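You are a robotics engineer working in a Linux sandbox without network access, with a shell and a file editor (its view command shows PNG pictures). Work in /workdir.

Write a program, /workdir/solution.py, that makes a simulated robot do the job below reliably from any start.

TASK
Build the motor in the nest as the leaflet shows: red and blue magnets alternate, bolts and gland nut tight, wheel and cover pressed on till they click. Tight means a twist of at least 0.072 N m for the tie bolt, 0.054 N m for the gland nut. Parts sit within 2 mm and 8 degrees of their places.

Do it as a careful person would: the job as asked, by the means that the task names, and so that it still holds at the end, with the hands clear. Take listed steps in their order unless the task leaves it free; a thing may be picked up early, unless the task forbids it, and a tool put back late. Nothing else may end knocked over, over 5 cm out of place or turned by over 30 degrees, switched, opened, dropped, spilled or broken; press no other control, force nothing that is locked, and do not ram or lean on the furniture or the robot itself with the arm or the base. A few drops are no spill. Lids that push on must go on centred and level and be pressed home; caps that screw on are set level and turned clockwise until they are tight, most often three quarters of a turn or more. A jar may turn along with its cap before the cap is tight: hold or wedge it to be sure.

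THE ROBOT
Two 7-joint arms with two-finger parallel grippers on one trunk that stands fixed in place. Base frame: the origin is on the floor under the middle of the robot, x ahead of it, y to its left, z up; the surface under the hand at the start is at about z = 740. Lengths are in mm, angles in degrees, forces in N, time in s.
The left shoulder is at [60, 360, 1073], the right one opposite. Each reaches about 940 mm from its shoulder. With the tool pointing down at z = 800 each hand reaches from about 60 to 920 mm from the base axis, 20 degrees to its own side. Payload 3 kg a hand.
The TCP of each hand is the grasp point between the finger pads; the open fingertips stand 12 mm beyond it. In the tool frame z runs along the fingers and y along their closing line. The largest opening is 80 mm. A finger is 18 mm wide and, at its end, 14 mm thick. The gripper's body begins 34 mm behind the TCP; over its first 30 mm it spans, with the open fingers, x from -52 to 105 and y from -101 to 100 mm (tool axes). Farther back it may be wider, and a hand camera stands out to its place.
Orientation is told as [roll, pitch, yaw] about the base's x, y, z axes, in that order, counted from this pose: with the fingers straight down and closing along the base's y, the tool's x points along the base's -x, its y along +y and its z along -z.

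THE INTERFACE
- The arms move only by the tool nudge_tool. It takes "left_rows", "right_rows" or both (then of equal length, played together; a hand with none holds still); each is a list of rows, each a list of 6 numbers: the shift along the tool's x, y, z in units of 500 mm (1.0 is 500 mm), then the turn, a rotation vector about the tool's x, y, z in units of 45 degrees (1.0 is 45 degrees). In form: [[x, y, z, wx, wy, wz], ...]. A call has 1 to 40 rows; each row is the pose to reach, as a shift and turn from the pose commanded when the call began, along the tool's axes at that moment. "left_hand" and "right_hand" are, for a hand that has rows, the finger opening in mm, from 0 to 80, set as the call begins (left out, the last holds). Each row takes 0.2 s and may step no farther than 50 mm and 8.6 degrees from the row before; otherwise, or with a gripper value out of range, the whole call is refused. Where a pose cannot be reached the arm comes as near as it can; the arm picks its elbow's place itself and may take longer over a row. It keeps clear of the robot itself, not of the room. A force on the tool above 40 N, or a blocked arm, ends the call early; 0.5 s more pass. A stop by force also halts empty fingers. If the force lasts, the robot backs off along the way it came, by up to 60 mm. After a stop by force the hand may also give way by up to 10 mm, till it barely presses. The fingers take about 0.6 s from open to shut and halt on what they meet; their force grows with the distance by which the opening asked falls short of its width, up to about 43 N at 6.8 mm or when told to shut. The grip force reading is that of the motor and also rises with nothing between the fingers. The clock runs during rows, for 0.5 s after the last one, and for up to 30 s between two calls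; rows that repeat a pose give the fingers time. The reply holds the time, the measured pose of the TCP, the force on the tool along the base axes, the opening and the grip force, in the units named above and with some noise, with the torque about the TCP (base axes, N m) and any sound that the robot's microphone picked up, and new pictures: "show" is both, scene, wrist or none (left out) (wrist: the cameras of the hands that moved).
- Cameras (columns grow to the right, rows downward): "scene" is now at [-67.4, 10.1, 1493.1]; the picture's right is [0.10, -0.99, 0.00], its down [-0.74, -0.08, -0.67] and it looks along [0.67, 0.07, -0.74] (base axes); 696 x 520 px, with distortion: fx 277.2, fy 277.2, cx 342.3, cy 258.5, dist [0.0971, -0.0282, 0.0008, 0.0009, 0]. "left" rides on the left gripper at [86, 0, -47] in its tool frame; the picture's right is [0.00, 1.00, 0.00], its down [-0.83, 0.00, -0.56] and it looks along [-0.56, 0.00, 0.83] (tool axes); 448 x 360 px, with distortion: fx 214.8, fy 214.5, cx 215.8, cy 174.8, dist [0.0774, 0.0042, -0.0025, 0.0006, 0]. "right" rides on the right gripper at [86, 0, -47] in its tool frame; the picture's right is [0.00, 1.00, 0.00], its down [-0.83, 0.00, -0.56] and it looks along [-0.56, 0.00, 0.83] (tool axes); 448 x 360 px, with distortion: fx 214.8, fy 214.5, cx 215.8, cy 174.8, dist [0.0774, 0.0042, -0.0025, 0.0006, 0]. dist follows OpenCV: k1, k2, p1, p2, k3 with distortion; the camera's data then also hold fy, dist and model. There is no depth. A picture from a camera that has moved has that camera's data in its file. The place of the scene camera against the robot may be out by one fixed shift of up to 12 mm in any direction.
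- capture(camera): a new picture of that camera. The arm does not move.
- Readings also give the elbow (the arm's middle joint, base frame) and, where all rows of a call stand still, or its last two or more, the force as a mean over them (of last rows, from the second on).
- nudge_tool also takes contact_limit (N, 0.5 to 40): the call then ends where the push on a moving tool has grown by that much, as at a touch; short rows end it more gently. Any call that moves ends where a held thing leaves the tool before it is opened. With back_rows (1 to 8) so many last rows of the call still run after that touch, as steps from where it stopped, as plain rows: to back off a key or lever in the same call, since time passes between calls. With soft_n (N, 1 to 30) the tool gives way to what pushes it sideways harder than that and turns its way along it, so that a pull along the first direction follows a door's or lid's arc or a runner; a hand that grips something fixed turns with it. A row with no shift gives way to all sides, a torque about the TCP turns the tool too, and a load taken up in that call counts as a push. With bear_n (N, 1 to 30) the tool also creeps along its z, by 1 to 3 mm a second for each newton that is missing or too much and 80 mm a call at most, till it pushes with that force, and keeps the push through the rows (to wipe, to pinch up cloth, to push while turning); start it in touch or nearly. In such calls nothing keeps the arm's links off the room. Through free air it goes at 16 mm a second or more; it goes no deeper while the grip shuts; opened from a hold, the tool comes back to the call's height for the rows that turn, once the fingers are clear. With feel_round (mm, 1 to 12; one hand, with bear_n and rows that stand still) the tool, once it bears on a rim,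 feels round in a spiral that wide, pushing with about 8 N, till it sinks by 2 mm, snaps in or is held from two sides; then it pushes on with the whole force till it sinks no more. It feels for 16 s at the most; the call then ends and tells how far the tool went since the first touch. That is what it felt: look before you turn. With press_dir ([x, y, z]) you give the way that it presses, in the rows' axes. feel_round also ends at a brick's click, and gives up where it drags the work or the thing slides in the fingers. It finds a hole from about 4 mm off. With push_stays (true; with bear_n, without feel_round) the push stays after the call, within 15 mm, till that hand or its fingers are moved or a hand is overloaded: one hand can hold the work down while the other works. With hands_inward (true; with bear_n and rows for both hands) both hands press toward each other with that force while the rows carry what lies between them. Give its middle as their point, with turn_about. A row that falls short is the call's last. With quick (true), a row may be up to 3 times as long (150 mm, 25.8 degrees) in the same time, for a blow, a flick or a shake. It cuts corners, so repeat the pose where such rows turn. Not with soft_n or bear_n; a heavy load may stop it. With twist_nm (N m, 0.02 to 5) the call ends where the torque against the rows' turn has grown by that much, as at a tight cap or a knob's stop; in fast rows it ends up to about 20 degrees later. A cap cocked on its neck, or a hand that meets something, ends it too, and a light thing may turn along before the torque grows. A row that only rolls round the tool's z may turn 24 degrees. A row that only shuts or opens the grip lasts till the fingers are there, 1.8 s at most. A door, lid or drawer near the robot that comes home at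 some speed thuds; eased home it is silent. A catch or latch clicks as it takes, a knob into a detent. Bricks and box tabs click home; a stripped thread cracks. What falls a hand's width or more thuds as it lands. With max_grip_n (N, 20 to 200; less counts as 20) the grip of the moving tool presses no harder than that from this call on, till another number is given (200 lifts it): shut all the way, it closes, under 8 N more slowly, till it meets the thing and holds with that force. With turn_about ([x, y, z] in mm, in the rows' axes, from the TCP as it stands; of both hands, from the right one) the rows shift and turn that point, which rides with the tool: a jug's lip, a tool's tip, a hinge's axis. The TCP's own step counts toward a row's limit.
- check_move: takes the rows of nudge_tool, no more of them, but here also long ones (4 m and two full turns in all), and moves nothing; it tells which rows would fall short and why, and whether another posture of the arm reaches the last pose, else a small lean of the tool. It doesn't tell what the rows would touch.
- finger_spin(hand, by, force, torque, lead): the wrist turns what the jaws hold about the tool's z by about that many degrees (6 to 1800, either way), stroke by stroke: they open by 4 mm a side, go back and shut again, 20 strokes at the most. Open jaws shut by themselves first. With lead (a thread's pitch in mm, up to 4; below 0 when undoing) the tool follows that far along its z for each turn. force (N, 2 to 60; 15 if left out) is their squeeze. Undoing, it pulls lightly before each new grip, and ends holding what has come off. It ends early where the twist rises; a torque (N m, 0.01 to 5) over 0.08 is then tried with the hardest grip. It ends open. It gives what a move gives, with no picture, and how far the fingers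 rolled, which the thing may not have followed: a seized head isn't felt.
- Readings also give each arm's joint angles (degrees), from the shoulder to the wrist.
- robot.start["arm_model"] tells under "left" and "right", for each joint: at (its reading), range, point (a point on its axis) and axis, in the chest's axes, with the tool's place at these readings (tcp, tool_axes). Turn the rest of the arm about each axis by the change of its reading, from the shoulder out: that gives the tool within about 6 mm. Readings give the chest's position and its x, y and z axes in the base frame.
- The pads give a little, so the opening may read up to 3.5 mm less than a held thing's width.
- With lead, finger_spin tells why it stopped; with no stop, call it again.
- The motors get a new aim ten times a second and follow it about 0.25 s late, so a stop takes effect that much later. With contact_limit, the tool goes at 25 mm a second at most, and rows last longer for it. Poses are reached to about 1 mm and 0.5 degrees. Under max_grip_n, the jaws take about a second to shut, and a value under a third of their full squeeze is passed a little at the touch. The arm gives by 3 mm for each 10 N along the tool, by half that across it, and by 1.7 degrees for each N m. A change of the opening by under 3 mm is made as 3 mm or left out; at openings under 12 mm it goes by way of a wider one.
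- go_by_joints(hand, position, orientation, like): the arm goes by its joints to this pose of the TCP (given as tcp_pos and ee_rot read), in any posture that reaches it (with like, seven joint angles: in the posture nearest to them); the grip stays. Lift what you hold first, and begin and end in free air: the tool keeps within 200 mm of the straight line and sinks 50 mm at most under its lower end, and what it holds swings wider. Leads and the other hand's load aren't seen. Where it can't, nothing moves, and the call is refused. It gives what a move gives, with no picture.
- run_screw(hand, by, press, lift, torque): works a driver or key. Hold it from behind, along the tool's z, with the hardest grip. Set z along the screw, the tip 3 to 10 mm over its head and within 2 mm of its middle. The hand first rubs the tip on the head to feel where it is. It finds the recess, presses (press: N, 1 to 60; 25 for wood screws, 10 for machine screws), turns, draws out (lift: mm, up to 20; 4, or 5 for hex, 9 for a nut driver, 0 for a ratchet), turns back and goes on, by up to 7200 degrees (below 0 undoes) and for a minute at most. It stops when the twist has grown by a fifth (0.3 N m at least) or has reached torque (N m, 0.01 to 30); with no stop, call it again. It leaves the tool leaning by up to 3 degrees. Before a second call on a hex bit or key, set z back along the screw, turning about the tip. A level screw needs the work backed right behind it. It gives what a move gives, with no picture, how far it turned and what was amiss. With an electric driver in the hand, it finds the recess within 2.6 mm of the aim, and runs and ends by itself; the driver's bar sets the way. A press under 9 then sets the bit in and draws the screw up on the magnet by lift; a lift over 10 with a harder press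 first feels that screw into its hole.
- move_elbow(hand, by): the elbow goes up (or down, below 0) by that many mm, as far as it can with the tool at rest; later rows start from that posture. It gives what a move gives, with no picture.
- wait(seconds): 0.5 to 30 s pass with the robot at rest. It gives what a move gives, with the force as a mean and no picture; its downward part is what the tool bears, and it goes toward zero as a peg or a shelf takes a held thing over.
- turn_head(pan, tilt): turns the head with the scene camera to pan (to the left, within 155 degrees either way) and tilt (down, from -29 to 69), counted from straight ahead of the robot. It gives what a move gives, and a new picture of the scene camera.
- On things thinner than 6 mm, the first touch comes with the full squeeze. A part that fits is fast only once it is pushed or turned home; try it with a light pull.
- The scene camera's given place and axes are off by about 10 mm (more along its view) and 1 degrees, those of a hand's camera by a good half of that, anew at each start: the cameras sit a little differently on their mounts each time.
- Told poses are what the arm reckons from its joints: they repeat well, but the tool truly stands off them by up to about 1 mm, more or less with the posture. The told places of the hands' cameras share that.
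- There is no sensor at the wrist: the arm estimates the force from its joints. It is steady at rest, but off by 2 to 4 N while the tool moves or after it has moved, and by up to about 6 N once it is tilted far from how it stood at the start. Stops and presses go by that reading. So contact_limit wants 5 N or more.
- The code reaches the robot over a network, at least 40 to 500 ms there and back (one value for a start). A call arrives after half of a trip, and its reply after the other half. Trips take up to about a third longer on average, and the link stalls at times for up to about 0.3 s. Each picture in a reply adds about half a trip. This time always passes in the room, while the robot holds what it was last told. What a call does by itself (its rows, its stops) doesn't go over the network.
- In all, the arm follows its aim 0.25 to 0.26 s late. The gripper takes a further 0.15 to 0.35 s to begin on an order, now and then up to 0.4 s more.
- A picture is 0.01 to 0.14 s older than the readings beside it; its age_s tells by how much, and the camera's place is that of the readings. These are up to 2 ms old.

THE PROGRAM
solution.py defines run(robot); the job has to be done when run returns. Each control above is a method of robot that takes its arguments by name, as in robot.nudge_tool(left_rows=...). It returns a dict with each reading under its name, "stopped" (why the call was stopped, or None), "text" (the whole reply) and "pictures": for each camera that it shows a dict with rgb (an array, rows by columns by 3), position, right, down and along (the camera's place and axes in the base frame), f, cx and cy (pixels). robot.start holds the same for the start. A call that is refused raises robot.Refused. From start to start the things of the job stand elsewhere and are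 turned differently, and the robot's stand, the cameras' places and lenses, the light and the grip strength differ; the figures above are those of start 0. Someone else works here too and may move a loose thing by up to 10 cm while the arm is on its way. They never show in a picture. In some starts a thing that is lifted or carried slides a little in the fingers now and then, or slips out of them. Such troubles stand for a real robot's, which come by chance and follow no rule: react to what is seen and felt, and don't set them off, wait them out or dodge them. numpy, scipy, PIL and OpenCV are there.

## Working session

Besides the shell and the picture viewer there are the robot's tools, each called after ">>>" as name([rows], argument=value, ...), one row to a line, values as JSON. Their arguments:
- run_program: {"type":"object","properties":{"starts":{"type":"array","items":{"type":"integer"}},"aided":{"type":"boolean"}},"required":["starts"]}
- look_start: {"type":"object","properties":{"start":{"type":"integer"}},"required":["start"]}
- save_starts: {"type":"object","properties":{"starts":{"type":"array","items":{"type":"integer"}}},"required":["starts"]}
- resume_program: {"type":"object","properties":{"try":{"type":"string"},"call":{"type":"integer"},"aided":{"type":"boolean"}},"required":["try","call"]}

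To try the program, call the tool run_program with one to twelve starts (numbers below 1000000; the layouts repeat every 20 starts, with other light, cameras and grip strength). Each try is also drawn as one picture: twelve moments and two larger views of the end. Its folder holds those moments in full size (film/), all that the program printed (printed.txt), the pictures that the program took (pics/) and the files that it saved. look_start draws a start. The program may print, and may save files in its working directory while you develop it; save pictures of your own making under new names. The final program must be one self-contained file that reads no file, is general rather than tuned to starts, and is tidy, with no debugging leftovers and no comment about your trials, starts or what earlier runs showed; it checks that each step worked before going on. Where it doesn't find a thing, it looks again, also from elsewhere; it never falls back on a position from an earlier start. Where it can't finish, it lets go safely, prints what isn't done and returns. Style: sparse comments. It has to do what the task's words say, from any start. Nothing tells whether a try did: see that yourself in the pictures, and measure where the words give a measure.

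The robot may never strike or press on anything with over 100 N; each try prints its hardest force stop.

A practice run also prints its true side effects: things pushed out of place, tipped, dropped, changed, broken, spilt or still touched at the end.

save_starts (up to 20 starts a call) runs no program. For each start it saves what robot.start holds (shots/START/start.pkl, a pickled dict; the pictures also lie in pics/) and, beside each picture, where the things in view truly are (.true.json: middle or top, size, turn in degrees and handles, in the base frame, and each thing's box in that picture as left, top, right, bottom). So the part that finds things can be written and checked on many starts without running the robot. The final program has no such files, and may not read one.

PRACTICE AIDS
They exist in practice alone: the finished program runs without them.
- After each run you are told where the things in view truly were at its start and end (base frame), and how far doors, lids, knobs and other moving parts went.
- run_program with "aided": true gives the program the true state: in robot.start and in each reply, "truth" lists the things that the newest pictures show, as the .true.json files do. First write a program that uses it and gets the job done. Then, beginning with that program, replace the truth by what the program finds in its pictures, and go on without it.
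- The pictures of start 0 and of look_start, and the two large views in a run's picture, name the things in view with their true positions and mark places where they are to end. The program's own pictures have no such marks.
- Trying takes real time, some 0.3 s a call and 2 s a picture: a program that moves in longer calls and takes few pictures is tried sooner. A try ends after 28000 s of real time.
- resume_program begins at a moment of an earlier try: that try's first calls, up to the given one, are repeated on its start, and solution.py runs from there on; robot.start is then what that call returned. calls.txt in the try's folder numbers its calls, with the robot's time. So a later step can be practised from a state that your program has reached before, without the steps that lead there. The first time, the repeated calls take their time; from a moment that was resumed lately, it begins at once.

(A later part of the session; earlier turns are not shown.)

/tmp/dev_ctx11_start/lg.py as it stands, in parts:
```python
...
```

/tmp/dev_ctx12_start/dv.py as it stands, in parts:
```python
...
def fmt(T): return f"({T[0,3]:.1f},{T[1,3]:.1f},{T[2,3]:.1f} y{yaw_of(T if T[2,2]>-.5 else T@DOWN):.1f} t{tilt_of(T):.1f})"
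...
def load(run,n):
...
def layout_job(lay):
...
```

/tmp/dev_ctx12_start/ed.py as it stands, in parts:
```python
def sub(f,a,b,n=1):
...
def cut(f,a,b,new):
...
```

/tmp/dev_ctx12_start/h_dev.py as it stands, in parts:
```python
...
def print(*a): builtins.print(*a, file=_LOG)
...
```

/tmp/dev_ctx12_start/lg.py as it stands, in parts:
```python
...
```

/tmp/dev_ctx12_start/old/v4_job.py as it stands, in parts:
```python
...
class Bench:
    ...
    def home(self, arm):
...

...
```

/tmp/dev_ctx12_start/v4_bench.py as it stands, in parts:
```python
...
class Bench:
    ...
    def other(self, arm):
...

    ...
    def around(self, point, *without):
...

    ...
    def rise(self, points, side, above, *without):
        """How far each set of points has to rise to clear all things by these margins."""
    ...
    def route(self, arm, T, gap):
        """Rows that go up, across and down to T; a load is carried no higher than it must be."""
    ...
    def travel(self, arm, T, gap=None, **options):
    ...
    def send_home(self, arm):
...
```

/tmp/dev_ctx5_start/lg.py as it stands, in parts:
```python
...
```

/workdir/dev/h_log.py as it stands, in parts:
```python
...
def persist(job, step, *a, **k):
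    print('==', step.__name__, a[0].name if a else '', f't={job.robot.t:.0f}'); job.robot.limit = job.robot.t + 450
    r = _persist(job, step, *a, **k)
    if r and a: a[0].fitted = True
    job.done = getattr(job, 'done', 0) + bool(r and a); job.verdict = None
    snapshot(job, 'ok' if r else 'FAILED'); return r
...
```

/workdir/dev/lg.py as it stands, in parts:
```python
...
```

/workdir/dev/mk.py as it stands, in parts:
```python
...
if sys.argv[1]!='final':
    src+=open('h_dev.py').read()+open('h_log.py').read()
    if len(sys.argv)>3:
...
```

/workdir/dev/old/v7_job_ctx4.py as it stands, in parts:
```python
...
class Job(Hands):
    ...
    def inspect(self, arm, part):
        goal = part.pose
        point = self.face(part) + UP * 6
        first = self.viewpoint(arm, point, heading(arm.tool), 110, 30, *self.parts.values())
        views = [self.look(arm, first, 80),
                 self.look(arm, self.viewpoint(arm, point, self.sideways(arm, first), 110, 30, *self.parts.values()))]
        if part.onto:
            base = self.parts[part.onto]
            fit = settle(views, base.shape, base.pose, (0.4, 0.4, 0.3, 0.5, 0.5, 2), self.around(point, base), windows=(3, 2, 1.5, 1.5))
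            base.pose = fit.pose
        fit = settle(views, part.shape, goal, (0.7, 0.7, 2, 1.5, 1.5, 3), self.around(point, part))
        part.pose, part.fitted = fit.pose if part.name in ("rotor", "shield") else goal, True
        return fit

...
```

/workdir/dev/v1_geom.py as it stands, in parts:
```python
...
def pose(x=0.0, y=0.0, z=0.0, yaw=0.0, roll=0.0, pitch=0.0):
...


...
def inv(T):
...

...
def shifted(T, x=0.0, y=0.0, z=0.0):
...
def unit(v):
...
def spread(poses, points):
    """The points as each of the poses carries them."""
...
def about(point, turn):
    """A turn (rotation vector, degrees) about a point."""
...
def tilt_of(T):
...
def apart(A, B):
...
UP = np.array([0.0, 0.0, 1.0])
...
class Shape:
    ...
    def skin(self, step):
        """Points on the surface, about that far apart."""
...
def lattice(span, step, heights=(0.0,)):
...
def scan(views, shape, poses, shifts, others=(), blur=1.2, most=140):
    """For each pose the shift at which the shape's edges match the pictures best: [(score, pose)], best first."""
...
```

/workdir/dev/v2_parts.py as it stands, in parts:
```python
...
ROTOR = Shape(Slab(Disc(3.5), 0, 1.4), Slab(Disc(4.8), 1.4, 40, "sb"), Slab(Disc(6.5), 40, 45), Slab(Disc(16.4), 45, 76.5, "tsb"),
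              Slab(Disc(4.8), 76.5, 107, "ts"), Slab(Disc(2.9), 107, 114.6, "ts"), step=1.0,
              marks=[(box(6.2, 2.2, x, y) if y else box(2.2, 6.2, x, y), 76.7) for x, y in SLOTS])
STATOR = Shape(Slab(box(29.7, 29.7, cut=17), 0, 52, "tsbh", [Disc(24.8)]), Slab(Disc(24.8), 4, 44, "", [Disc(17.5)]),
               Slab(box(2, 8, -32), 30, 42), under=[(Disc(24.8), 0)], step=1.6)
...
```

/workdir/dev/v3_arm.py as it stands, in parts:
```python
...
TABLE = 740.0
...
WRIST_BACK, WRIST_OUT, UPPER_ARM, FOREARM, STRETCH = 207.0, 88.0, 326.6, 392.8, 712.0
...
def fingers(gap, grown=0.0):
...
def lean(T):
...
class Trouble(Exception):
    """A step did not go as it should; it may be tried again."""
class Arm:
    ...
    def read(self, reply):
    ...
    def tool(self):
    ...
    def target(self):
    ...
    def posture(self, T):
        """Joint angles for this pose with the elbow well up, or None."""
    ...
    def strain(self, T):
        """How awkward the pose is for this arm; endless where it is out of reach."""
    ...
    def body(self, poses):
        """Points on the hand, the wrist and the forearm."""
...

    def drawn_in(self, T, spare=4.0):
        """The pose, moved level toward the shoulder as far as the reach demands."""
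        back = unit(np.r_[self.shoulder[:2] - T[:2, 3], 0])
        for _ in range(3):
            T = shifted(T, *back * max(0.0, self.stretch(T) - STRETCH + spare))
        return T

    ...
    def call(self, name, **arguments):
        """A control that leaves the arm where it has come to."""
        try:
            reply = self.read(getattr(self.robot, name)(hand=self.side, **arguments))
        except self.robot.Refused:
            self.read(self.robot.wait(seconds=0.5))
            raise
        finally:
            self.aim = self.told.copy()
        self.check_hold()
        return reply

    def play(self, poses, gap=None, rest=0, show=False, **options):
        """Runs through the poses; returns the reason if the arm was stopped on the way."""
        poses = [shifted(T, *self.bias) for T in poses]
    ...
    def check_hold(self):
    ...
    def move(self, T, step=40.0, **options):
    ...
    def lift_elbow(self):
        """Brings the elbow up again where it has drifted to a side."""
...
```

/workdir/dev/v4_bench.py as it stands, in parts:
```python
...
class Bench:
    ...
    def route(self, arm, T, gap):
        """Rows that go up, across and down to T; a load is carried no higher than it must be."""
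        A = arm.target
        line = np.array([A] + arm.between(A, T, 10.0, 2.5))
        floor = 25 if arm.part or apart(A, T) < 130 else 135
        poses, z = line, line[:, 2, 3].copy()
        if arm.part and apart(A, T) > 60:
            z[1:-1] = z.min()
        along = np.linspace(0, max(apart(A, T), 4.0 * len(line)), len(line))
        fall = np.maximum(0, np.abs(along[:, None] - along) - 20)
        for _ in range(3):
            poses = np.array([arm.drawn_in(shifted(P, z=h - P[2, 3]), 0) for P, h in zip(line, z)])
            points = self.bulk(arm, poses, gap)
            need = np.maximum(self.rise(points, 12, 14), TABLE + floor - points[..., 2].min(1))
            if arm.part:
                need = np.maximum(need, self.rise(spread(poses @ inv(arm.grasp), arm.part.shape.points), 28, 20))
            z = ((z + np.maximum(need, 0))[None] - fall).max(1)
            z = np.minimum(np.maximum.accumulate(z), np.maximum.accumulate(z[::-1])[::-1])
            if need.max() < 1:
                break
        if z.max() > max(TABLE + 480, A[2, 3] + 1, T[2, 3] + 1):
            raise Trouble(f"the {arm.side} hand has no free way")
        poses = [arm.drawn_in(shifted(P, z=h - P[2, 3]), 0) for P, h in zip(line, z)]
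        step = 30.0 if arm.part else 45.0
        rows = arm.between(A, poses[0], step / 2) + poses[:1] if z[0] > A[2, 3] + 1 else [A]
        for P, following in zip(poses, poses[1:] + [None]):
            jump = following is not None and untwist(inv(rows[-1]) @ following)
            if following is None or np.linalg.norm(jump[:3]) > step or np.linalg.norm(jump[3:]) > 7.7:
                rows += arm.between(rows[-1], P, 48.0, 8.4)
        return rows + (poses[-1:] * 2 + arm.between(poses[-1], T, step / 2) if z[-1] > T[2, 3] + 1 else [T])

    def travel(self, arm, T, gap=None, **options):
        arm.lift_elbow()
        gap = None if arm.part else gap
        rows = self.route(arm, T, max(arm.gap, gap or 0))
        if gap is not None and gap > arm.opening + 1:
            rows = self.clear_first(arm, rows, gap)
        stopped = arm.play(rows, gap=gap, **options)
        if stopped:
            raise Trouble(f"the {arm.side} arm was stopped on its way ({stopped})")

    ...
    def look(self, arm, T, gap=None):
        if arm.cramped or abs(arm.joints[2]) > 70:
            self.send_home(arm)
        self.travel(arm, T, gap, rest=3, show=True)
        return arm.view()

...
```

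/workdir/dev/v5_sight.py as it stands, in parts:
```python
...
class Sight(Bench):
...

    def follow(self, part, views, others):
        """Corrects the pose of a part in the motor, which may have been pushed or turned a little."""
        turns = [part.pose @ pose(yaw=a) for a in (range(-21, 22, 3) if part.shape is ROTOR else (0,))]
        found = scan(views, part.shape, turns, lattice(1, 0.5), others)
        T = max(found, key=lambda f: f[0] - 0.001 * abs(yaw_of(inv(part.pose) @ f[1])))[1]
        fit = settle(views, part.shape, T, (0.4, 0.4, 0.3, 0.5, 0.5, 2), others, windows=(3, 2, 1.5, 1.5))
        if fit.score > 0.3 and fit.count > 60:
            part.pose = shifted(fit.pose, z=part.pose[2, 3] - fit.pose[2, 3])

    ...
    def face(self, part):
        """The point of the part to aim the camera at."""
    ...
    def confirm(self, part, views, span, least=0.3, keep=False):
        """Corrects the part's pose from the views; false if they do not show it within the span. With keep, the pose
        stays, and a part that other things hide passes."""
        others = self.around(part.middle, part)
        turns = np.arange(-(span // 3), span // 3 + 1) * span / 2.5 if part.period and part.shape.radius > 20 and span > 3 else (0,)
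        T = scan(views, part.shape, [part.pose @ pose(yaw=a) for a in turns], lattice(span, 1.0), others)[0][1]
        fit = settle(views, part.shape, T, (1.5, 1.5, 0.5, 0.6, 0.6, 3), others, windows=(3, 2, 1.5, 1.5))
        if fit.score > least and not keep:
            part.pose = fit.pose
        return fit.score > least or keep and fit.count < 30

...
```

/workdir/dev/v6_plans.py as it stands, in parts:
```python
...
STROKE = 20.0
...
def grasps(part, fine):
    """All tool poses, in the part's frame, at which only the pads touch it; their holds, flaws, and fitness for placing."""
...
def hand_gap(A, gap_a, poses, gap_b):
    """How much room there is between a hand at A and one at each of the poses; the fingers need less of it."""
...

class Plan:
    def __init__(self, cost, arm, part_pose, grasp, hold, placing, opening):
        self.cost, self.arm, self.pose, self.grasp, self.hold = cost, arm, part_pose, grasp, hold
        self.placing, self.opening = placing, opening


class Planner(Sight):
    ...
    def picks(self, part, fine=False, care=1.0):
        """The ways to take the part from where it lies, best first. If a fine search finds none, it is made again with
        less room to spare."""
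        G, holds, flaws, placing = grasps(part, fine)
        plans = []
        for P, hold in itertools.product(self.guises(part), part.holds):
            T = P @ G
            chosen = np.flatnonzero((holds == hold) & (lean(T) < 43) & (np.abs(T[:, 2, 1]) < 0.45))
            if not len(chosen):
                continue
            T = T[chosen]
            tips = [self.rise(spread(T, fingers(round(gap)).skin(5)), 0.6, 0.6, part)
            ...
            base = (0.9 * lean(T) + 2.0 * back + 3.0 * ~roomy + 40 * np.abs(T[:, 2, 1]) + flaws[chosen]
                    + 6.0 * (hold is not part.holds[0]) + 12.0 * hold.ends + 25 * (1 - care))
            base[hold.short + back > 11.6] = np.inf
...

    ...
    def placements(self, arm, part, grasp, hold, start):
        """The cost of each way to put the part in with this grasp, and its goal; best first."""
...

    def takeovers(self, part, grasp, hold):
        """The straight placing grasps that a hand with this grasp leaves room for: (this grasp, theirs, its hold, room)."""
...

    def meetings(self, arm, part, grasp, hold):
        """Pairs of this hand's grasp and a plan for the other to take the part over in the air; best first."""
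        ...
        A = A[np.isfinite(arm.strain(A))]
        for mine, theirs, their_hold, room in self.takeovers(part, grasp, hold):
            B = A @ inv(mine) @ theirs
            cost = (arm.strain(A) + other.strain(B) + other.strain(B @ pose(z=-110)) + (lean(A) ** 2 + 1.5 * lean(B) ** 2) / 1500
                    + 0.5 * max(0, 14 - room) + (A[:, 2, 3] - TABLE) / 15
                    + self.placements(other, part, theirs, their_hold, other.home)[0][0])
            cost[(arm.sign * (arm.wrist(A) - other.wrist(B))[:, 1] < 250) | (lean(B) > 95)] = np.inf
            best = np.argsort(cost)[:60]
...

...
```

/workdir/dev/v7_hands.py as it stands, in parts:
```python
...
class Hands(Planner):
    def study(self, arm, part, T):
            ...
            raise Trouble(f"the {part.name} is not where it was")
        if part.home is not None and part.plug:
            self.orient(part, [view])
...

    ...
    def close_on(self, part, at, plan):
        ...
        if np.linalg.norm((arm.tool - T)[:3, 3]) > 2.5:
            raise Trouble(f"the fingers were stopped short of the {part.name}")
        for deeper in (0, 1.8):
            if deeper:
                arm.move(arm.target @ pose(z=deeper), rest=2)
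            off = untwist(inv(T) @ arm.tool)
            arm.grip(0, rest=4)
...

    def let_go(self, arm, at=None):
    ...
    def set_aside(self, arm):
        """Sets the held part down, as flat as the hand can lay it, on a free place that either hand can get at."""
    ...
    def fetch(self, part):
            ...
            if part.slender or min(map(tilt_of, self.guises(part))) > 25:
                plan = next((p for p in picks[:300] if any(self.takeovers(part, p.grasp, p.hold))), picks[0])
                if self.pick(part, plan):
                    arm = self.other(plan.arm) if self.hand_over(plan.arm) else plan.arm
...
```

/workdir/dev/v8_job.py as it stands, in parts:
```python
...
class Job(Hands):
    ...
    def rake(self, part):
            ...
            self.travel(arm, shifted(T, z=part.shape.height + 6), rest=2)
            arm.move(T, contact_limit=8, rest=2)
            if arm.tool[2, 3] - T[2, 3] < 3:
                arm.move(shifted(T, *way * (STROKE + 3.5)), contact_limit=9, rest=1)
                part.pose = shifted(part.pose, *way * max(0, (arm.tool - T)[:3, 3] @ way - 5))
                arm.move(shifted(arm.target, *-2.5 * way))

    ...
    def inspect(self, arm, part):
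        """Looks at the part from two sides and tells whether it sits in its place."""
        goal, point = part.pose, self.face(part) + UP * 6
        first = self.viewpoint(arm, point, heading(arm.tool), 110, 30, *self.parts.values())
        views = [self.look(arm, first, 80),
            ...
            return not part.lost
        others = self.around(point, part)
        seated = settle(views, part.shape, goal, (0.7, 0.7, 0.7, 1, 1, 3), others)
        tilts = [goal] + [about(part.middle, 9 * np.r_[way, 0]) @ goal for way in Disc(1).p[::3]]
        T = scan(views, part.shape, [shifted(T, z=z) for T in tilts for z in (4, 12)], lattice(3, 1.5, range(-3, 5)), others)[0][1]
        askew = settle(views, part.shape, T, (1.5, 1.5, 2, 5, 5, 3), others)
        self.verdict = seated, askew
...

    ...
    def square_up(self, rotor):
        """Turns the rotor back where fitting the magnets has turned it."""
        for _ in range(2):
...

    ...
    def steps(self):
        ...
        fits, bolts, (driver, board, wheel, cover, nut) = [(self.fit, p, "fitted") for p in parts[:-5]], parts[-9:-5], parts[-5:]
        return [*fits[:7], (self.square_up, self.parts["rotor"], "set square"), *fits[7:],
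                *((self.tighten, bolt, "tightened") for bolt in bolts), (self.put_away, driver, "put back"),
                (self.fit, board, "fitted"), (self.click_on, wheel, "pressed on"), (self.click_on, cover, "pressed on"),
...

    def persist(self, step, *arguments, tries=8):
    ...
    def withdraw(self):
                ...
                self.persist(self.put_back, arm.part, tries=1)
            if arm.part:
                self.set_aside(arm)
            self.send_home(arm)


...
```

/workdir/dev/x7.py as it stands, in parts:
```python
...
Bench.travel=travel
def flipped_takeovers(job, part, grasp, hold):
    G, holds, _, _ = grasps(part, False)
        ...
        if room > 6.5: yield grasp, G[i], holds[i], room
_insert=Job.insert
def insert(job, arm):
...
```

```bash
cd /workdir; python3 dev/lg.py runs/037_start347/log.txt '== fit hall' | grep -v redness | head -50; echo; python3 dev/lg.py runs/037_start342/log.txt '== fit hall' | head -40
```

```text
== fit hall board t=1234
 confirm v374 True 0.61 [-0.29 0.23 -0.08 -0.09 -0.05 -0.02] (-35.3,-309.8,16.9 y-0.0 t0.1) TRUE[-35, -310, 21] z17..25 y-90 t0
 confirm v375 True 0.66 [-0.29 -0.26 -0.13 0.03 -0.29 0.18] (-34.6,-310.0,16.8 y0.2 t0.3) TRUE[-35, -310, 21] z17..25 y-90 t0
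 confirm v375 True 0.62 [-0.12 -0.31 0.55 -0.13 -0.02 0.21] (-35.4,-310.1,17.5 y0.2 t0.2) TRUE[-35, -310, 21] z17..25 y-90 t0
 gripped right (0.3,0.1,8.5 y15.0 t179.9) lean 0 cost 2 gap 39.7 j [ 5. 26. 1. 139. -2. 15. -8.]
TURNING OVER hall board
 held v382 0.53 [ 0.65 -0.87 -1.13 2.07 0.28 -0.86] leans 90.0 90.0 (-169.5,9.8,122.5 y106.5 t89.4) TRUE[-169, 6, 123] z97..148 y0 t90
 gripped left (-0.3,0.5,-6.6 y120.0 t0.0) lean 91 cost 27 gap 39.7 j [ 43. 29. -18. 146. 119. 95. -124.]
 HANDED (-169.4,9.8,122.5 y106.5 t89.4)
 [395 ] row 3 (left): the force on the tool passed its limit at 40 N (the readings are from after the stop)
 ASIDE (-159.8,40.2,7.0 y90.0 t170.3)
DROPPED hall board row 0 turned over
 recognise v408 349 0.51 (-161.0,39.5,6.6 y-174.1 t172.2) TRUE[-161, 39, 2] z-4..9 y0 t173
 FOUND hall board (-161.0,39.5,6.6 y-84.1 t172.2) TRUE[-161, 39, 2] z-4..9 y0 t173
 confirm v418 True 0.48 [-0. 0.45 -0.19 -0.01 0.21 -3.89] (-161.1,40.0,6.4 y-93.6 t172.2) TRUE[-161, 39, 2] z-4..9 y0 t173
 confirm v425 True 0.5 [ 0.16 -0.21 -0.15 -0.05 0.21 3.34] (-160.9,39.8,6.3 y5.3 t172.3) TRUE[-161, 39, 2] z-4..9 y0 t173
 confirm v431 True 0.49 [ 0. 0.28 -0.14 0.01 0.21 -3.51] (-160.9,40.0,6.1 y-93.8 t172.3) TRUE[-161, 39, 2] z-4..9 y0 t173
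 confirm v438 True 0.51 [ 0.05 0.59 -0.12 0.01 0.16 3.53] (-160.8,39.6,6.0 y5.3 t172.3) TRUE[-161, 39, 2] z-4..9 y0 t173
 confirm v444 True 0.49 [ 0.09 0.26 -0.12 -0.01 0.19 -3.61] (-160.7,39.9,5.9 y-93.9 t172.4) TRUE[-161, 39, 2] z-4..9 y0 t173
 confirm v451 True 0.5 [ 0.03 0.04 -0.11 -0.04 0.15 3.68] (-160.6,39.9,5.8 y5.4 t172.4) TRUE[-161, 39, 2] z-4..9 y0 t173
no hand can get at the hall board
 confirm v456 True 0.57 [ 0.01 0.33 -0.07 -0.02 -0.03 -4.06] (-161.7,39.3,5.7 y-94.3 t172.4) TRUE[-161, 39, 2] z-4..9 y0 t173
 confirm v464 True 0.5 [-0.13 -0.33 -0.03 -0.06 0.09 4.02] (-160.8,40.0,5.7 y-84.7 t172.5) TRUE[-161, 39, 2] z-4..9 y0 t173
 confirm v469 True 0.57 [-0. 0.16 -0.05 0.04 -0.06 -3.75] (-161.8,39.1,5.6 y-94.0 t172.4) TRUE[-161, 39, 2] z-4..9 y0 t173
 confirm v477 True 0.5 [ 0.15 -0.46 -0. -0.06 0.05 3.81] (-160.6,39.6,5.6 y-84.6 t172.5) TRUE[-161, 39, 2] z-4..9 y0 t173
 confirm v483 True 0.56 [-0.15 0.51 -0.05 0.07 -0.03 -3.8 ] (-161.8,39.2,5.6 y-94.0 t172.4) TRUE[-161, 39, 2] z-4..9 y0 t173
 confirm v490 True 0.49 [ 0.05 0.02 -0.04 -0.03 0.08 3.83] (-160.7,40.2,5.6 y-84.6 t172.5) TRUE[-161, 39, 2] z-4..9 y0 t173
no hand can get at the hall board
TIME LIMIT

== fit hall board t=2366
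 confirm v631 True 0.59 [ 0.14 0.35 -0.07 -0. -0.13 0.01] (-35.9,-309.7,16.9 y0.0 t0.1) TRUE[-36, -310, 21] z17..25 y-90 t0
 confirm v632 True 0.6 [ 0.62 -0.15 -0.04 0.13 -0.11 -0.25] (-35.2,-309.8,16.9 y-0.2 t0.3) TRUE[-36, -310, 21] z17..25 y-90 t0
 confirm v632 True 0.59 [-0.01 -0.07 0.43 0.04 -0.09 -0.07] (-35.9,-309.7,17.4 y-0.1 t0.2) TRUE[-36, -310, 21] z17..25 y-90 t0
 gripped right (0.4,-0.0,9.0 y0.0 t179.8) lean 1 cost 2 gap 39.4 j [ 0. 40. 0. 109. 1. 30. -1.]
TURNING OVER hall board
 held v639 0.58 [ 1.55 -0.51 -0.18 0.6 1.32 -0.08] leans 90.0 90.0 (-321.2,59.4,123.3 y119.9 t88.7) TRUE[-323, 56, 123] z95..151 y0 t90
 gripped left (-0.1,0.3,-6.9 y105.0 t0.1) lean 91 cost 27 gap 39.6 j [ 43. 29. -19. 145. 118. 96. -124.]
 HANDED (-321.3,59.3,123.3 y120.0 t88.5)
 [652 ] row 3 (left): touch
 ASIDE (-170.5,60.8,6.7 y75.1 t179.5)
DROPPED hall board row 0 turned over
 recognise v666 325 0.59 (-170.7,60.5,7.5 y-109.9 t179.7) TRUE[-172, 61, 2] z-4..9 y-15 t173
 FOUND hall board (-170.7,60.5,7.5 y-109.9 t179.7) TRUE[-172, 61, 2] z-4..9 y-15 t173
 confirm v676 True 0.49 [-0.14 -0.18 -0.2 0.04 -0.04 -1.15] (-170.9,60.4,7.3 y-15.4 t179.6) TRUE[-172, 61, 2] z-4..9 y-15 t173
 confirm v682 True 0.51 [-0.08 -0.08 -0.17 0.06 -0.03 -2.01] (-170.9,60.3,7.1 y-107.4 t179.5) TRUE[-172, 61, 2] z-4..9 y-15 t173
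 confirm v683 True 0.38 [ 0.19 -0.08 -0.11 0.19 0.21 2.07] (-171.7,61.2,7.0 y-105.4 t179.4) TRUE[-172, 61, 2] z-4..9 y-15 t173
 confirm v683 True 0.41 [-0.08 -0.14 -0.22 0.15 -0.09 -1.98] (-171.0,60.1,6.9 y-109.4 t179.4) TRUE[-172, 61, 2] z-4..9 y-15 t173
 gripped left (0.1,-0.4,-6.2 y-70.0 t0.1) lean 1 cost 3 gap 39.6 j [ 47. 40. -10. 113. 13. 28. -12.]
 held v690 0.52 [ 1.09 -1.89 1.43 0.9 1.66 -0.15] leans 90.0 90.0 (-319.5,43.8,120.0 y11.3 t90.4) TRUE[-321, 40, 122] z99..144 y174 t89
 gripped right (0.1,0.0,8.5 y30.0 t180.0) lean 90 cost 32 gap 39.2 j [ 57. 33. -33. 145. 120. 102. -115.]
 HANDED (-319.6,43.7,120.0 y11.1 t90.3)
 ASIDE (-189.8,21.5,5.8 y0.0 t19.6)
 recognise v714 377 0.12 (-45.1,-1.7,26.1 y-164.6 t90.2)
 recognise v719 880 0.38 (-189.2,21.9,0.0 y-1.2 t0.1) TRUE[-191, 21, 4] z0..8 y87 t0
 recognise v723 844 0.37 (-189.4,21.9,-0.0 y82.8 t0.1) TRUE[-191, 21, 4] z0..8 y87 t0
 recognise v727 809 0.37 (-190.1,21.7,0.0 y-1.5 t0.2) TRUE[-191, 21, 4] z0..8 y87 t0
 FOUND hall board (-189.2,21.9,0.0 y178.8 t0.1) TRUE[-191, 21, 4] z0..8 y87 t0
 confirm v731 True 0.46 [ 0.28 0.02 0.11 -0.02 0.05 0.95] (-188.9,21.9,0.1 y177.0 t0.2) TRUE[-191, 21, 4] z0..8 y87 t0
 confirm v732 True 0.45 [ 0.2 0.11 0.14 0.08 -0. 0.21] (-188.7,21.0,0.3 y177.2 t0.2) TRUE[-191, 21, 4] z0..8 y87 t0
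 confirm v732 True 0.46 [-0.12 -0.16 0.34 -0.22 -0.19 0.02] (-189.0,21.7,0.5 y177.0 t0.1) TRUE[-191, 21, 4] z0..8 y87 t0
the hall board was not gripped well
 confirm v738 False 0.06 [ 0.46 -0.18 0.02 0. 0. -0.29] (-186.5,22.5,0.5 y171.1 t0.1) TRUE[-204, -2, 4] z0..8 y79 t0
the hall board is not where it was
TIME LIMIT
```

```bash
cd /workdir/dev; cat > /tmp/b2.py <<'E'
exec(open('/workdir/dev/dv.py').read())
job=layout_job(3)
v=load('037_start343',466); job.nest=v.d['nest']
for k,T in v.d['poses'].items(): job.parts[k].pose=T
b=job.parts['driver']
picks=job.picks(b,True)
print(len(picks),[(round(p.cost),p.arm.side,fmt(p.grasp)) for p in picks[:4]])
plan=next((p for p in picks[:300] if any(job.takeovers(b,p.grasp,p.hold))),None)
print(plan and (plan.arm.side,plan.cost,fmt(plan.grasp)))
for p in picks[:4]: print([(fmt(t[1]),round(t[3],1)) for t in job.takeovers(b,p.grasp,p.hold)])
plan=plan or picks[0]
arm=plan.arm; other=job.other(arm); arm.part=b; b.pose=None; arm.gap=42
for a in job.arms: a.aim=a.told=a.home.copy()
for a in job.arms:
  for t in job.takeovers(b,plan.grasp,plan.hold): print(a.side, job.placements(a,b,t[1],t[2],a.home)[0][:2])
M=job.meetings(arm, b, plan.grasp, plan.hold); print(len(M))
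E
OMP_NUM_THREADS=1 python3 /tmp/b2.py
```

```text
297 [(3, 'right', '(0.0,0.0,199.0 y-0.0 t90.0)'), (4, 'right', '(0.0,0.0,199.0 y180.0 t90.0)'), (5, 'right', '(0.0,0.0,202.0 y-0.0 t90.0)'), (5, 'left', '(0.0,0.0,199.0 y-0.0 t90.0)')]
('right', np.float64(10.491752103208968), '(0.0,0.0,135.0 y180.0 t90.0)')
[]
[]
[]
[]
left [inf]
left [inf]
right [2.48]
right [6.91]
0
```

```bash
cd /workdir/dev; cp -r /workdir/dev /tmp/dev_ctx13_start; cat ed.py; cat > /tmp/e1.py <<'E'
exec(open('/workdir/dev/ed.py').read())
# near-shoulder routes, blocked forearm
sub('v3_arm.py','''    def drawn_in(self, T, spare=4.0):
        """The pose, moved level toward the shoulder as far as the reach demands."""
        back = unit(np.r_[self.shoulder[:2] - T[:2, 3], 0])
        for _ in range(3):
            T = shifted(T, *back * max(0.0, self.stretch(T) - STRETCH + spare))
        return T''','''    def drawn_in(self, T, spare=4.0, least=0.0):
        """The pose, moved level toward the shoulder as far as the reach demands, or out to the least stretch."""
        back = unit(np.r_[self.shoulder[:2] - T[:2, 3], 0])
        for _ in range(3):
            stretch = self.stretch(T)
            T = shifted(T, *back * (stretch - np.clip(stretch, least, STRETCH - spare)))
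        return T''')
sub('v3_arm.py','''        self.check_hold()
        return stopped
''','''        self.check_hold()
        if "blocked" in (stopped or ""):
            self.lift_elbow()
        return stopped
''')
sub('v4_bench.py','''        floor = 25 if arm.part or apart(A, T) < 130 else 135
''','''        floor, least = 25 if arm.part or apart(A, T) < 130 else 135, min(300, arm.stretch(A), arm.stretch(T))
''')
sub('v4_bench.py','''poses = np.array([arm.drawn_in(shifted(P, z=h - P[2, 3]), 0) for P, h in zip(line, z)])''','''poses = np.array([arm.drawn_in(shifted(P, z=h - P[2, 3]), 0, least) for P, h in zip(line, z)])''')
sub('v4_bench.py','''poses = [arm.drawn_in(shifted(P, z=h - P[2, 3]), 0) for P, h in zip(line, z)]
''','''poses = [arm.drawn_in(shifted(P, z=h - P[2, 3]), 0, least) for P, h in zip(line, z)]
''')
sub('v4_bench.py','''        if arm.cramped or abs(arm.joints[2]) > 70:
            self.send_home(arm)
        self.travel(arm, T, gap, rest=3, show=True)''','''        self.travel(arm, T, gap, rest=3, show=True)''')
sub('v4_bench.py','''    def travel(self, arm, T, gap=None, **options):
        arm.lift_elbow()''','''    def travel(self, arm, T, gap=None, **options):
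        if arm.cramped or abs(arm.joints[2]) > 70:
            self.send_home(arm)
        arm.lift_elbow()''')
# lying parts turn when pushed
sub('v5_sight.py','''        turns = np.arange(-(span // 3), span // 3 + 1) * span / 2.5 if part.period and part.shape.radius > 20 and span > 3 else (0,)
        T = scan(views, part.shape, [part.pose @ pose(yaw=a) for a in turns], lattice(span, 1.0), others)[0][1]''','''        cornered = part.period and part.shape.radius > 20 or 45 < tilt_of(part.pose) < 135
        turns = np.arange(-(span // 3), span // 3 + 1) * span / 2.5 if cornered and span > 3 else (0,)
        foot = part.middle if tilt_of(part.pose) > 45 else part.pose[:3, 3]
        T = scan(views, part.shape, [about(foot, a * UP) @ part.pose for a in turns], lattice(span, 1.0), others)[0][1]''')
sub('v6_plans.py','12.0 * hold.ends','0.014 * hold.width ** 2 * hold.ends')
sub('v7_hands.py','if part.home is not None and part.plug:','if part.home is not None and part.plug and part.oriented:')
# rotor
sub('v5_sight.py','''    def follow(self, part, views, others):
        """Corrects the pose of a part in the motor, which may have been pushed or turned a little."""
        turns = [part.pose @ pose(yaw=a) for a in (range(-21, 22, 3) if part.shape is ROTOR else (0,))]''','''    def follow(self, part, views, others, span=21):
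        """Corrects the pose of a part in the motor, which may have been pushed a little, or turned within the span."""
        turns = [part.pose @ pose(yaw=a) for a in (range(-span, span + 1, 3) if part.shape is ROTOR else (0,))]''')
E
python3 /tmp/e1.py; OMP_NUM_THREADS=1 python3 /tmp/b1.py | cut -c1-150 | tail -42 | awk 'NR%3==0'
```

```text
def sub(f,a,b,n=1):
    s=open(f).read(); assert s.count(a)>=1,(f,a); open(f,'w').write(s.replace(a,b) if n==0 else s.replace(a,b,n))
def cut(f,a,b,new):
    s=open(f).read(); i=s.index(a); j=s.index(b,i+1) if b else len(s); open(f,'w').write(s[:i]+new+s[j:])
(362.8,359.1,1086.6 y-9.6 t176.9) 3 [  0.54 -48.92   0.36 158.87  -1.18  67.29  -8.4 ] [[-124.0, 361.0, 1343.0], [265.0, 356.0, 1289.0]]
(365.9,338.3,1075.2 y-19.2 t173.8) 6 [  4.6  -49.87   0.58 161.85  -1.96  62.27 -13.41] [[-128.0, 374.0, 1340.0], [258.0, 341.0, 1272.0]]
(381.3,315.7,1062.8 y-28.8 t170.8) 9 [  8.33 -47.19   0.61 163.22  -2.35  55.06 -18.87] [[-114.0, 385.0, 1348.0], [263.0, 327.0, 1254.0]]
(403.6,290.3,1050.5 y-38.5 t167.7) 12 [ 11.7  -41.97   0.44 163.21  -2.1   46.61 -25.12] [[-87.0, 390.0, 1363.0], [276.0, 313.0, 1234.0]]
(421.0,263.6,1038.2 y-48.1 t164.6) 15 [ 14.97 -37.03   0.14 163.24  -0.72  38.41 -32.48] [[-60.0, 392.0, 1375.0], [286.0, 299.0, 1214.0]]
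(434.3,236.7,1025.8 y-57.7 t161.5) 18 [ 18.4  -32.18  -0.45 163.18   2.45  30.62 -41.62] [[-33.0, 392.0, 1384.0], [293.0, 285.0, 1194.0]]
(442.2,210.6,1013.5 y-67.3 t158.5) 22 [ 22.76 -27.73  -1.77 163.12   8.22  23.65 -53.2 ] [[-7.0, 391.0, 1391.0], [298.0, 269.0, 1175.0]]
(445.9,185.9,1001.1 y-76.9 t155.4) 25 [ 29.   -23.58  -4.6  162.7   17.58  18.03 -68.17] [[18.0, 391.0, 1395.0], [300.0, 252.0, 1159.0]]
(444.5,163.8,988.8 y-86.5 t152.3) 28 [ 37.26 -20.17  -9.11 161.73  31.32  14.67 -87.32] [[42.0, 390.0, 1398.0], [301.0, 233.0, 1147.0]]
(439.3,144.4,976.4 y-96.2 t149.2) 31 [  40.14  -16.9    -8.58  159.36   50.84   15.88 -111.59] [[57.0, 378.0, 1399.0], [305.0, 211.0, 1144.0]]
(429.7,128.9,964.1 y-105.8 t146.2) 34 [  38.96  -14.43   -6.52  157.44   64.3    20.81 -131.65] [[66.0, 367.0, 1399.0], [312.0, 201.0, 1142.0]]
(416.7,117.0,951.7 y-115.4 t143.1) 37 [  37.29  -12.5    -5.61  156.54   70.63   27.34 -146.17] [[74.0, 359.0, 1399.0], [319.0, 201.0, 1136.0]]
(400.0,109.7,939.4 y-125.0 t140.0) 40 [  35.4   -10.82   -5.31  156.4    72.47   34.65 -157.25] [[82.0, 354.0, 1399.0], [326.0, 207.0, 1128.0]]
(400.0,109.7,929.4 y-125.0 t140.0) 40 [  35.14   -9.04   -4.88  156.09   74.78   34.35 -159.77] [[90.0, 348.0, 1398.0], [328.0, 204.0, 1120.0]]
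```

```bash
cd /workdir/dev; cat > /tmp/e2.py <<'E'
exec(open('/workdir/dev/ed.py').read())
sub('v8_job.py','''        goal, point = part.pose, self.face(part) + UP * 6
''','''        point = self.face(part) + UP * 6
''')
sub('v8_job.py','''        others = self.around(point, part)
        seated =''','''        others = self.around(point, part)
        if part.shape is ROTOR:
            self.follow(part, views, others, 45)
        goal = part.pose
        seated =''')
sub('v8_job.py','''        """Turns the rotor back where fitting the magnets has turned it."""''','''        """Turns the rotor so that its slots are square to the nest."""''')
sub('v8_job.py','''        return [*fits[:7], (self.square_up, self.parts["rotor"], "set square"), *fits[7:],
''','''        square = self.square_up, self.parts["rotor"], "set square"
        return [*fits[:3], square, *fits[3:7], square, *fits[7:],
''')
sub('v8_job.py','''            arm.move(T, contact_limit=8, rest=2)
            if arm.tool[2, 3] - T[2, 3] < 3:
                arm.move(shifted(T, *way * (STROKE + 3.5)), contact_limit=9, rest=1)
''','''            arm.move(shifted(T, z=-5), step=4, contact_limit=6, rest=2)
            if arm.tool[2, 3] < T[2, 3]:
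                T = shifted(T, z=arm.tool[2, 3] - T[2, 3] + 0.8)
                arm.move(shifted(T, *way * (STROKE + 3.5)), contact_limit=9, rest=1)
''')
sub('v8_job.py','''            if arm.part:
                self.set_aside(arm)
            self.send_home(arm)''','''            if arm.part and not self.persist(self.set_aside, arm, tries=3):
                arm.move(shifted(arm.target, z=TABLE - arm.target[2, 3]), contact_limit=7)
                self.let_go(arm)
            self.send_home(arm)''')
sub('v7_hands.py','''            raise Trouble(f"the fingers were stopped short of the {part.name}")
''','''            raise Trouble(f"the fingers were stopped short of the {part.name}")
        shallow = (inv(plan.grasp) @ hold.frame)[2, 3] > 9.3
        if shallow and self.rise(spread([T], fingers(round(hold.width)).skin(5)), 0, 2, part)[0] > 0:
            arm.move(shifted(T, z=-2), contact_limit=6, rest=2)
''')
cut('v6_plans.py','    def takeovers(self','    def meetings(self','''    def takeovers(self, arm, part):
        """The straight grasps with which this arm can put the part in: (grasp, hold, cost)."""
        G, holds, _, placing = grasps(part, False)
        found = [(G[i], holds[i], self.placements(arm, part, G[i], holds[i], arm.home)[0][0])
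                 for i in np.flatnonzero(placing & (G[:, 2, 2] < -0.999))]
        return [takeover for takeover in found if np.isfinite(takeover[2])]

''')
sub('v6_plans.py','''class Plan:
''','''def pairings(part, grasp, hold, takeovers):
    """The takeovers that a hand with this grasp leaves room for: (this grasp, theirs, its hold, cost)."""
    for mine, (theirs, their_hold, cost) in itertools.product([grasp, part.flip @ grasp][:1 + part.flips], takeovers):
        room = hand_gap(mine, hold.girth + 7, [theirs @ pose(z=-d) for d in (0, 15, 40)], their_hold.girth + 13).min()
        if room > 6.5:
            yield mine, theirs, their_hold, cost + 0.5 * max(0, 14 - room)


class Plan:
''')
sub('v6_plans.py','''for mine, theirs, their_hold, room in self.takeovers(part, grasp, hold):''','''for mine, theirs, their_hold, price in pairings(part, grasp, hold, self.takeovers(other, part)):''')
sub('v6_plans.py','''                    + 0.5 * max(0, 14 - room) + (A[:, 2, 3] - TABLE) / 15
                    + self.placements(other, part, theirs, their_hold, other.home)[0][0])
''','''                    + (A[:, 2, 3] - TABLE) / 15 + price)
''')
sub('v7_hands.py','''                plan = next((p for p in picks[:300] if any(self.takeovers(part, p.grasp, p.hold))), picks[0])
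''','''                takeovers = {arm: self.takeovers(self.other(arm), part) for arm in self.arms}
                passing = [p for p in picks if takeovers[p.arm]][:300]
                plan = next((p for p in passing if any(pairings(part, p.grasp, p.hold, takeovers[p.arm]))), picks[0])
''')
sub('h_log.py',"a[0].name if a else ''","getattr(a[0], 'name', '') if a else ''")
cut('x7.py','def flipped_takeovers','_insert=','''def flipped_takeovers(job, arm, part):
    G, holds, _, _ = grasps(part, False)
    return [(G[i], holds[i], 0.0) for i in np.flatnonzero((G[:,2,2] > 0.999) & (holds == part.holds[-1 if part.shape is STATOR else 0]))]
''')
E
python3 /tmp/e2.py; cat > /tmp/b2.py <<'E'
exec(open('/workdir/dev/dv.py').read())
import sys
job=layout_job(3)
v=load('037_start343',466); job.nest=v.d['nest']
for k,T in v.d['poses'].items(): job.parts[k].pose=T
b=job.parts['driver']
for a in job.arms: a.aim=a.told=a.home.copy()
t=time.time()
picks=job.picks(b,True)
takeovers = {arm: job.takeovers(job.other(arm), b) for arm in job.arms}
passing = [p for p in picks if takeovers[p.arm]][:300]
plan = next((p for p in passing if any(pairings(b, p.grasp, p.hold, takeovers[p.arm]))), picks[0])
print(plan.arm.side,plan.cost,fmt(plan.grasp),time.time()-t)
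arm=plan.arm; other=job.other(arm); arm.part=b; b.pose=None; arm.gap=42
M=job.meetings(arm, b, plan.grasp, plan.hold); print(len(M),time.time()-t)
for (grasp, p), turn in itertools.product(M[:60], (50, -50, 0)):
    A, B = p.pose @ grasp, p.pose @ p.grasp
    askance, behind = (B @ pose(z=-110, yaw=yaw) for yaw in (turn * b.slender, 0))
    if (np.isfinite(other.strain(askance)) and job.rise(other.body([askance]), 20, 18, b)[0] <= 0
            and all(a.posture(T) is not None for a, T in ((arm, A), (other, B), (other, behind), (other, askance)))
            and hand_gap(A, arm.gap, job.route(other, askance, 80), 80).min() > 25): print('ok',fmt(A),lean(A),fmt(B),lean(B),fmt(p.pose),time.time()-t); break
E
OMP_NUM_THREADS=1 python3 /tmp/b2.py
```

```text
left 12.259240522530428 (0.0,0.0,135.0 y180.0 t90.0) 1.6828117370605469
120 2.005772590637207
ok (400.0,-0.0,855.0 y-90.0 t150.0) 30.00000000000008 (400.0,-55.4,887.0 y90.0 t120.0) 60.00000000000002 (400.0,116.9,787.5 y90.0 t60.0) 2.0803885459899902
```

```bash
cd /workdir/dev; sed -n '/^class Shape/,/^class View/p' v1_geom.py; cat rc.py
```

```text
class Shape:
    """A thing made of slabs, with further marks (outline, z) on its faces; those in under show only from below."""

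    def __init__(self, *slabs, marks=(), under=(), step=1.2):
        self.slabs, self.step, self.unders = slabs, step, len(under)
        rims = [*under, *marks]
        for s in slabs:
            rims += [(s.outline, z) for key, z in (("t", s.z1), ("b", s.z0)) if key in s.show]
            rims += [(hole, s.z1) for hole, low, high in s.holes if "h" in s.show and low < s.z1 < high]
        self.rims = []
        for outline, z in rims:
            p, out = outline.rim(step)
            zero = np.zeros(len(p))
            self.rims.append((np.c_[p, zero + z], np.c_[-out[:, 1], out[:, 0], zero], np.c_[out, zero]))
        self.points = np.vstack([s.points for s in slabs])
        self.height = self.points[:, 2].max()
        self.middle = (self.points.min(0) + self.points.max(0)) / 2
        self.radius = np.linalg.norm(self.points - self.middle, axis=1).max()

    def distance(self, q):
        return np.min([s.distance(q) for s in self.slabs], 0)

    @functools.lru_cache(None)
    def skin(self, step):
        """Points on the surface, about that far apart."""
        points = []
        for s in self.slabs:
            rim = s.outline.rim(step)[0]
            rim = np.vstack([rim, s.outline.p]) if isinstance(s.outline, Poly) else rim
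            face = lattice(s.outline.r, step)[:, :2] + s.outline.c
            face = face[s.outline.outside(face) < -1]
            points += [(*p, z) for z in np.linspace(s.z0, s.z1, int((s.z1 - s.z0) / step) + 2) for p in rim]
            points += [(*p, z) for z in (s.z0, s.z1) for p in face]
        points = np.array(points)
        return points[self.distance(points) > -0.5]

    def hides(self, points, eye, grow):
        return np.any([s.hides(points, eye, grow) for s in self.slabs], 0)

    def edges(self, eye):
        """Points, tangents, outward normals and curve numbers of the edges seen from eye."""
        curves = list(self.rims)
        for s in self.slabs:
            if "s" in s.show:
                p, out = s.outline.sides(eye)
                z = np.arange(s.z0 + 1, s.z1 - 0.5, 1.5 * self.step)
                n = len(p) * len(z)
                curves.append((np.c_[np.repeat(p, len(z), 0), np.tile(z, len(p))], np.tile([0, 0, 1.0], (n, 1)),
                               np.c_[np.repeat(out, len(z), 0), np.zeros(n)]))
        ids = np.concatenate([np.full(len(c[0]), i) for i, c in enumerate(curves)])
        P, T, N = (np.vstack([c[k] for c in curves]) for k in range(3))
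        seen = ~self.hides(P, eye, -0.25) & ((ids >= self.unders) | (eye[2] < 0))
        return P[seen], T[seen], N[seen], ids[seen]


# ---------------------------------------------------------------- pictures

class View:
# offline replay of the any-pose recognitions of earlier runs:  rc.py REGEX(part) [k/n]
exec(open('/workdir/dev/dv.py').read())
import re,sys
TN={"flange": "flange", "rotor": "rotor", "stator": "stator", "shield": "shield", "wheel": "wheel", "cover": "cover", "gland nut": "nut", "hall board": "board", "balance ring": "ring", "washer": "washer"}
def tn(name): return TN.get(name) or [w for w in ('bearing','magnet','bolt','driver') if w in name][0]
def cases(pattern='.'):
    out=[]
    for f in sorted(glob.glob('/workdir/runs/0[2-9]*/log.txt')):
        run=f.split('/')[3]
        if run<'028': continue
        cur=None
        for l in open(f):
            if l.startswith('=='):
                w=l.split(' t=')[0].split(' ',2); cur='driver' if w[1] in('tighten','put_away') else w[2] if len(w)>2 else None
            m=re.search(r'the (.*) (slipped out|is not where)',l) or re.match(r'DROPPED (.*) row',l)
            if m: cur=m[1]
            m=re.match(r'\s+recognise v(\d+) (\d+) ([-0-9.]+) \((.*?) y.* t([0-9.]+)\) TRUE\[(.*)\] z.* t(\d+)',l)
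            if m and cur and re.search(pattern,cur): out.append(dict(run=run,n=int(m[1]),name=cur,score=float(m[3]),tilt=float(m[5]),centre=np.array([float(x) for x in m[6].split(',')]),true=int(m[7])))
    return out
def setup(c):
    ns=numbers(c['run']); i=ns.index(c['n']); vs=[load(c['run'],n) for n in ns[i:i+3]]
    job=job_at(vs[-1],int(c['run'].split('start')[1])%20); part=job.parts[c['name']]; part.pose=None
    st=sorted(glob.glob(rdir(c['run'])+'/state_*.pkl'))
    job.leaflet=pickle.load(open(st[0],'rb'))['job'].get('leaflet')
    centre=job.nest[:3,3]+c['centre']
    cloud=max(job.lumps(vs,centre,90,2.5,LEVELS),key=lambda near: np.exp(-np.linalg.norm(near-centre,axis=1)/15).sum())
    return job,part,vs,cloud
if __name__=='__main__':
    C=cases(sys.argv[1]); k,n=map(int,(sys.argv[2] if len(sys.argv)>2 else '0/1').split('/'))
    for c in C[k::n]:
        try: job,part,vs,cloud=setup(c)
        except Exception as e: print(c['run'],c['n'],'ERR',repr(e)); continue
        t=time.time(); f=job.recognise(part,vs,cloud,False); tl=tilt_of(f.pose); d=abs(tl-c['true'])
        if part.flips: d=min(d,abs(180-tl-c['true']))
        off=np.linalg.norm(apply(f.pose,part.shape.middle)-job.nest[:3,3]-c['centre'])
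        print(c['run'],c['n'],c['name'],f"was {c['score']:.2f} t{c['tilt']:.0f} | now {f.score:.2f} n{f.count} t{tl:.0f} true t{c['true']} off {off:.1f} {time.time()-t:.1f}s",'BAD' if d>6 or off>4 else '',flush=True)
```

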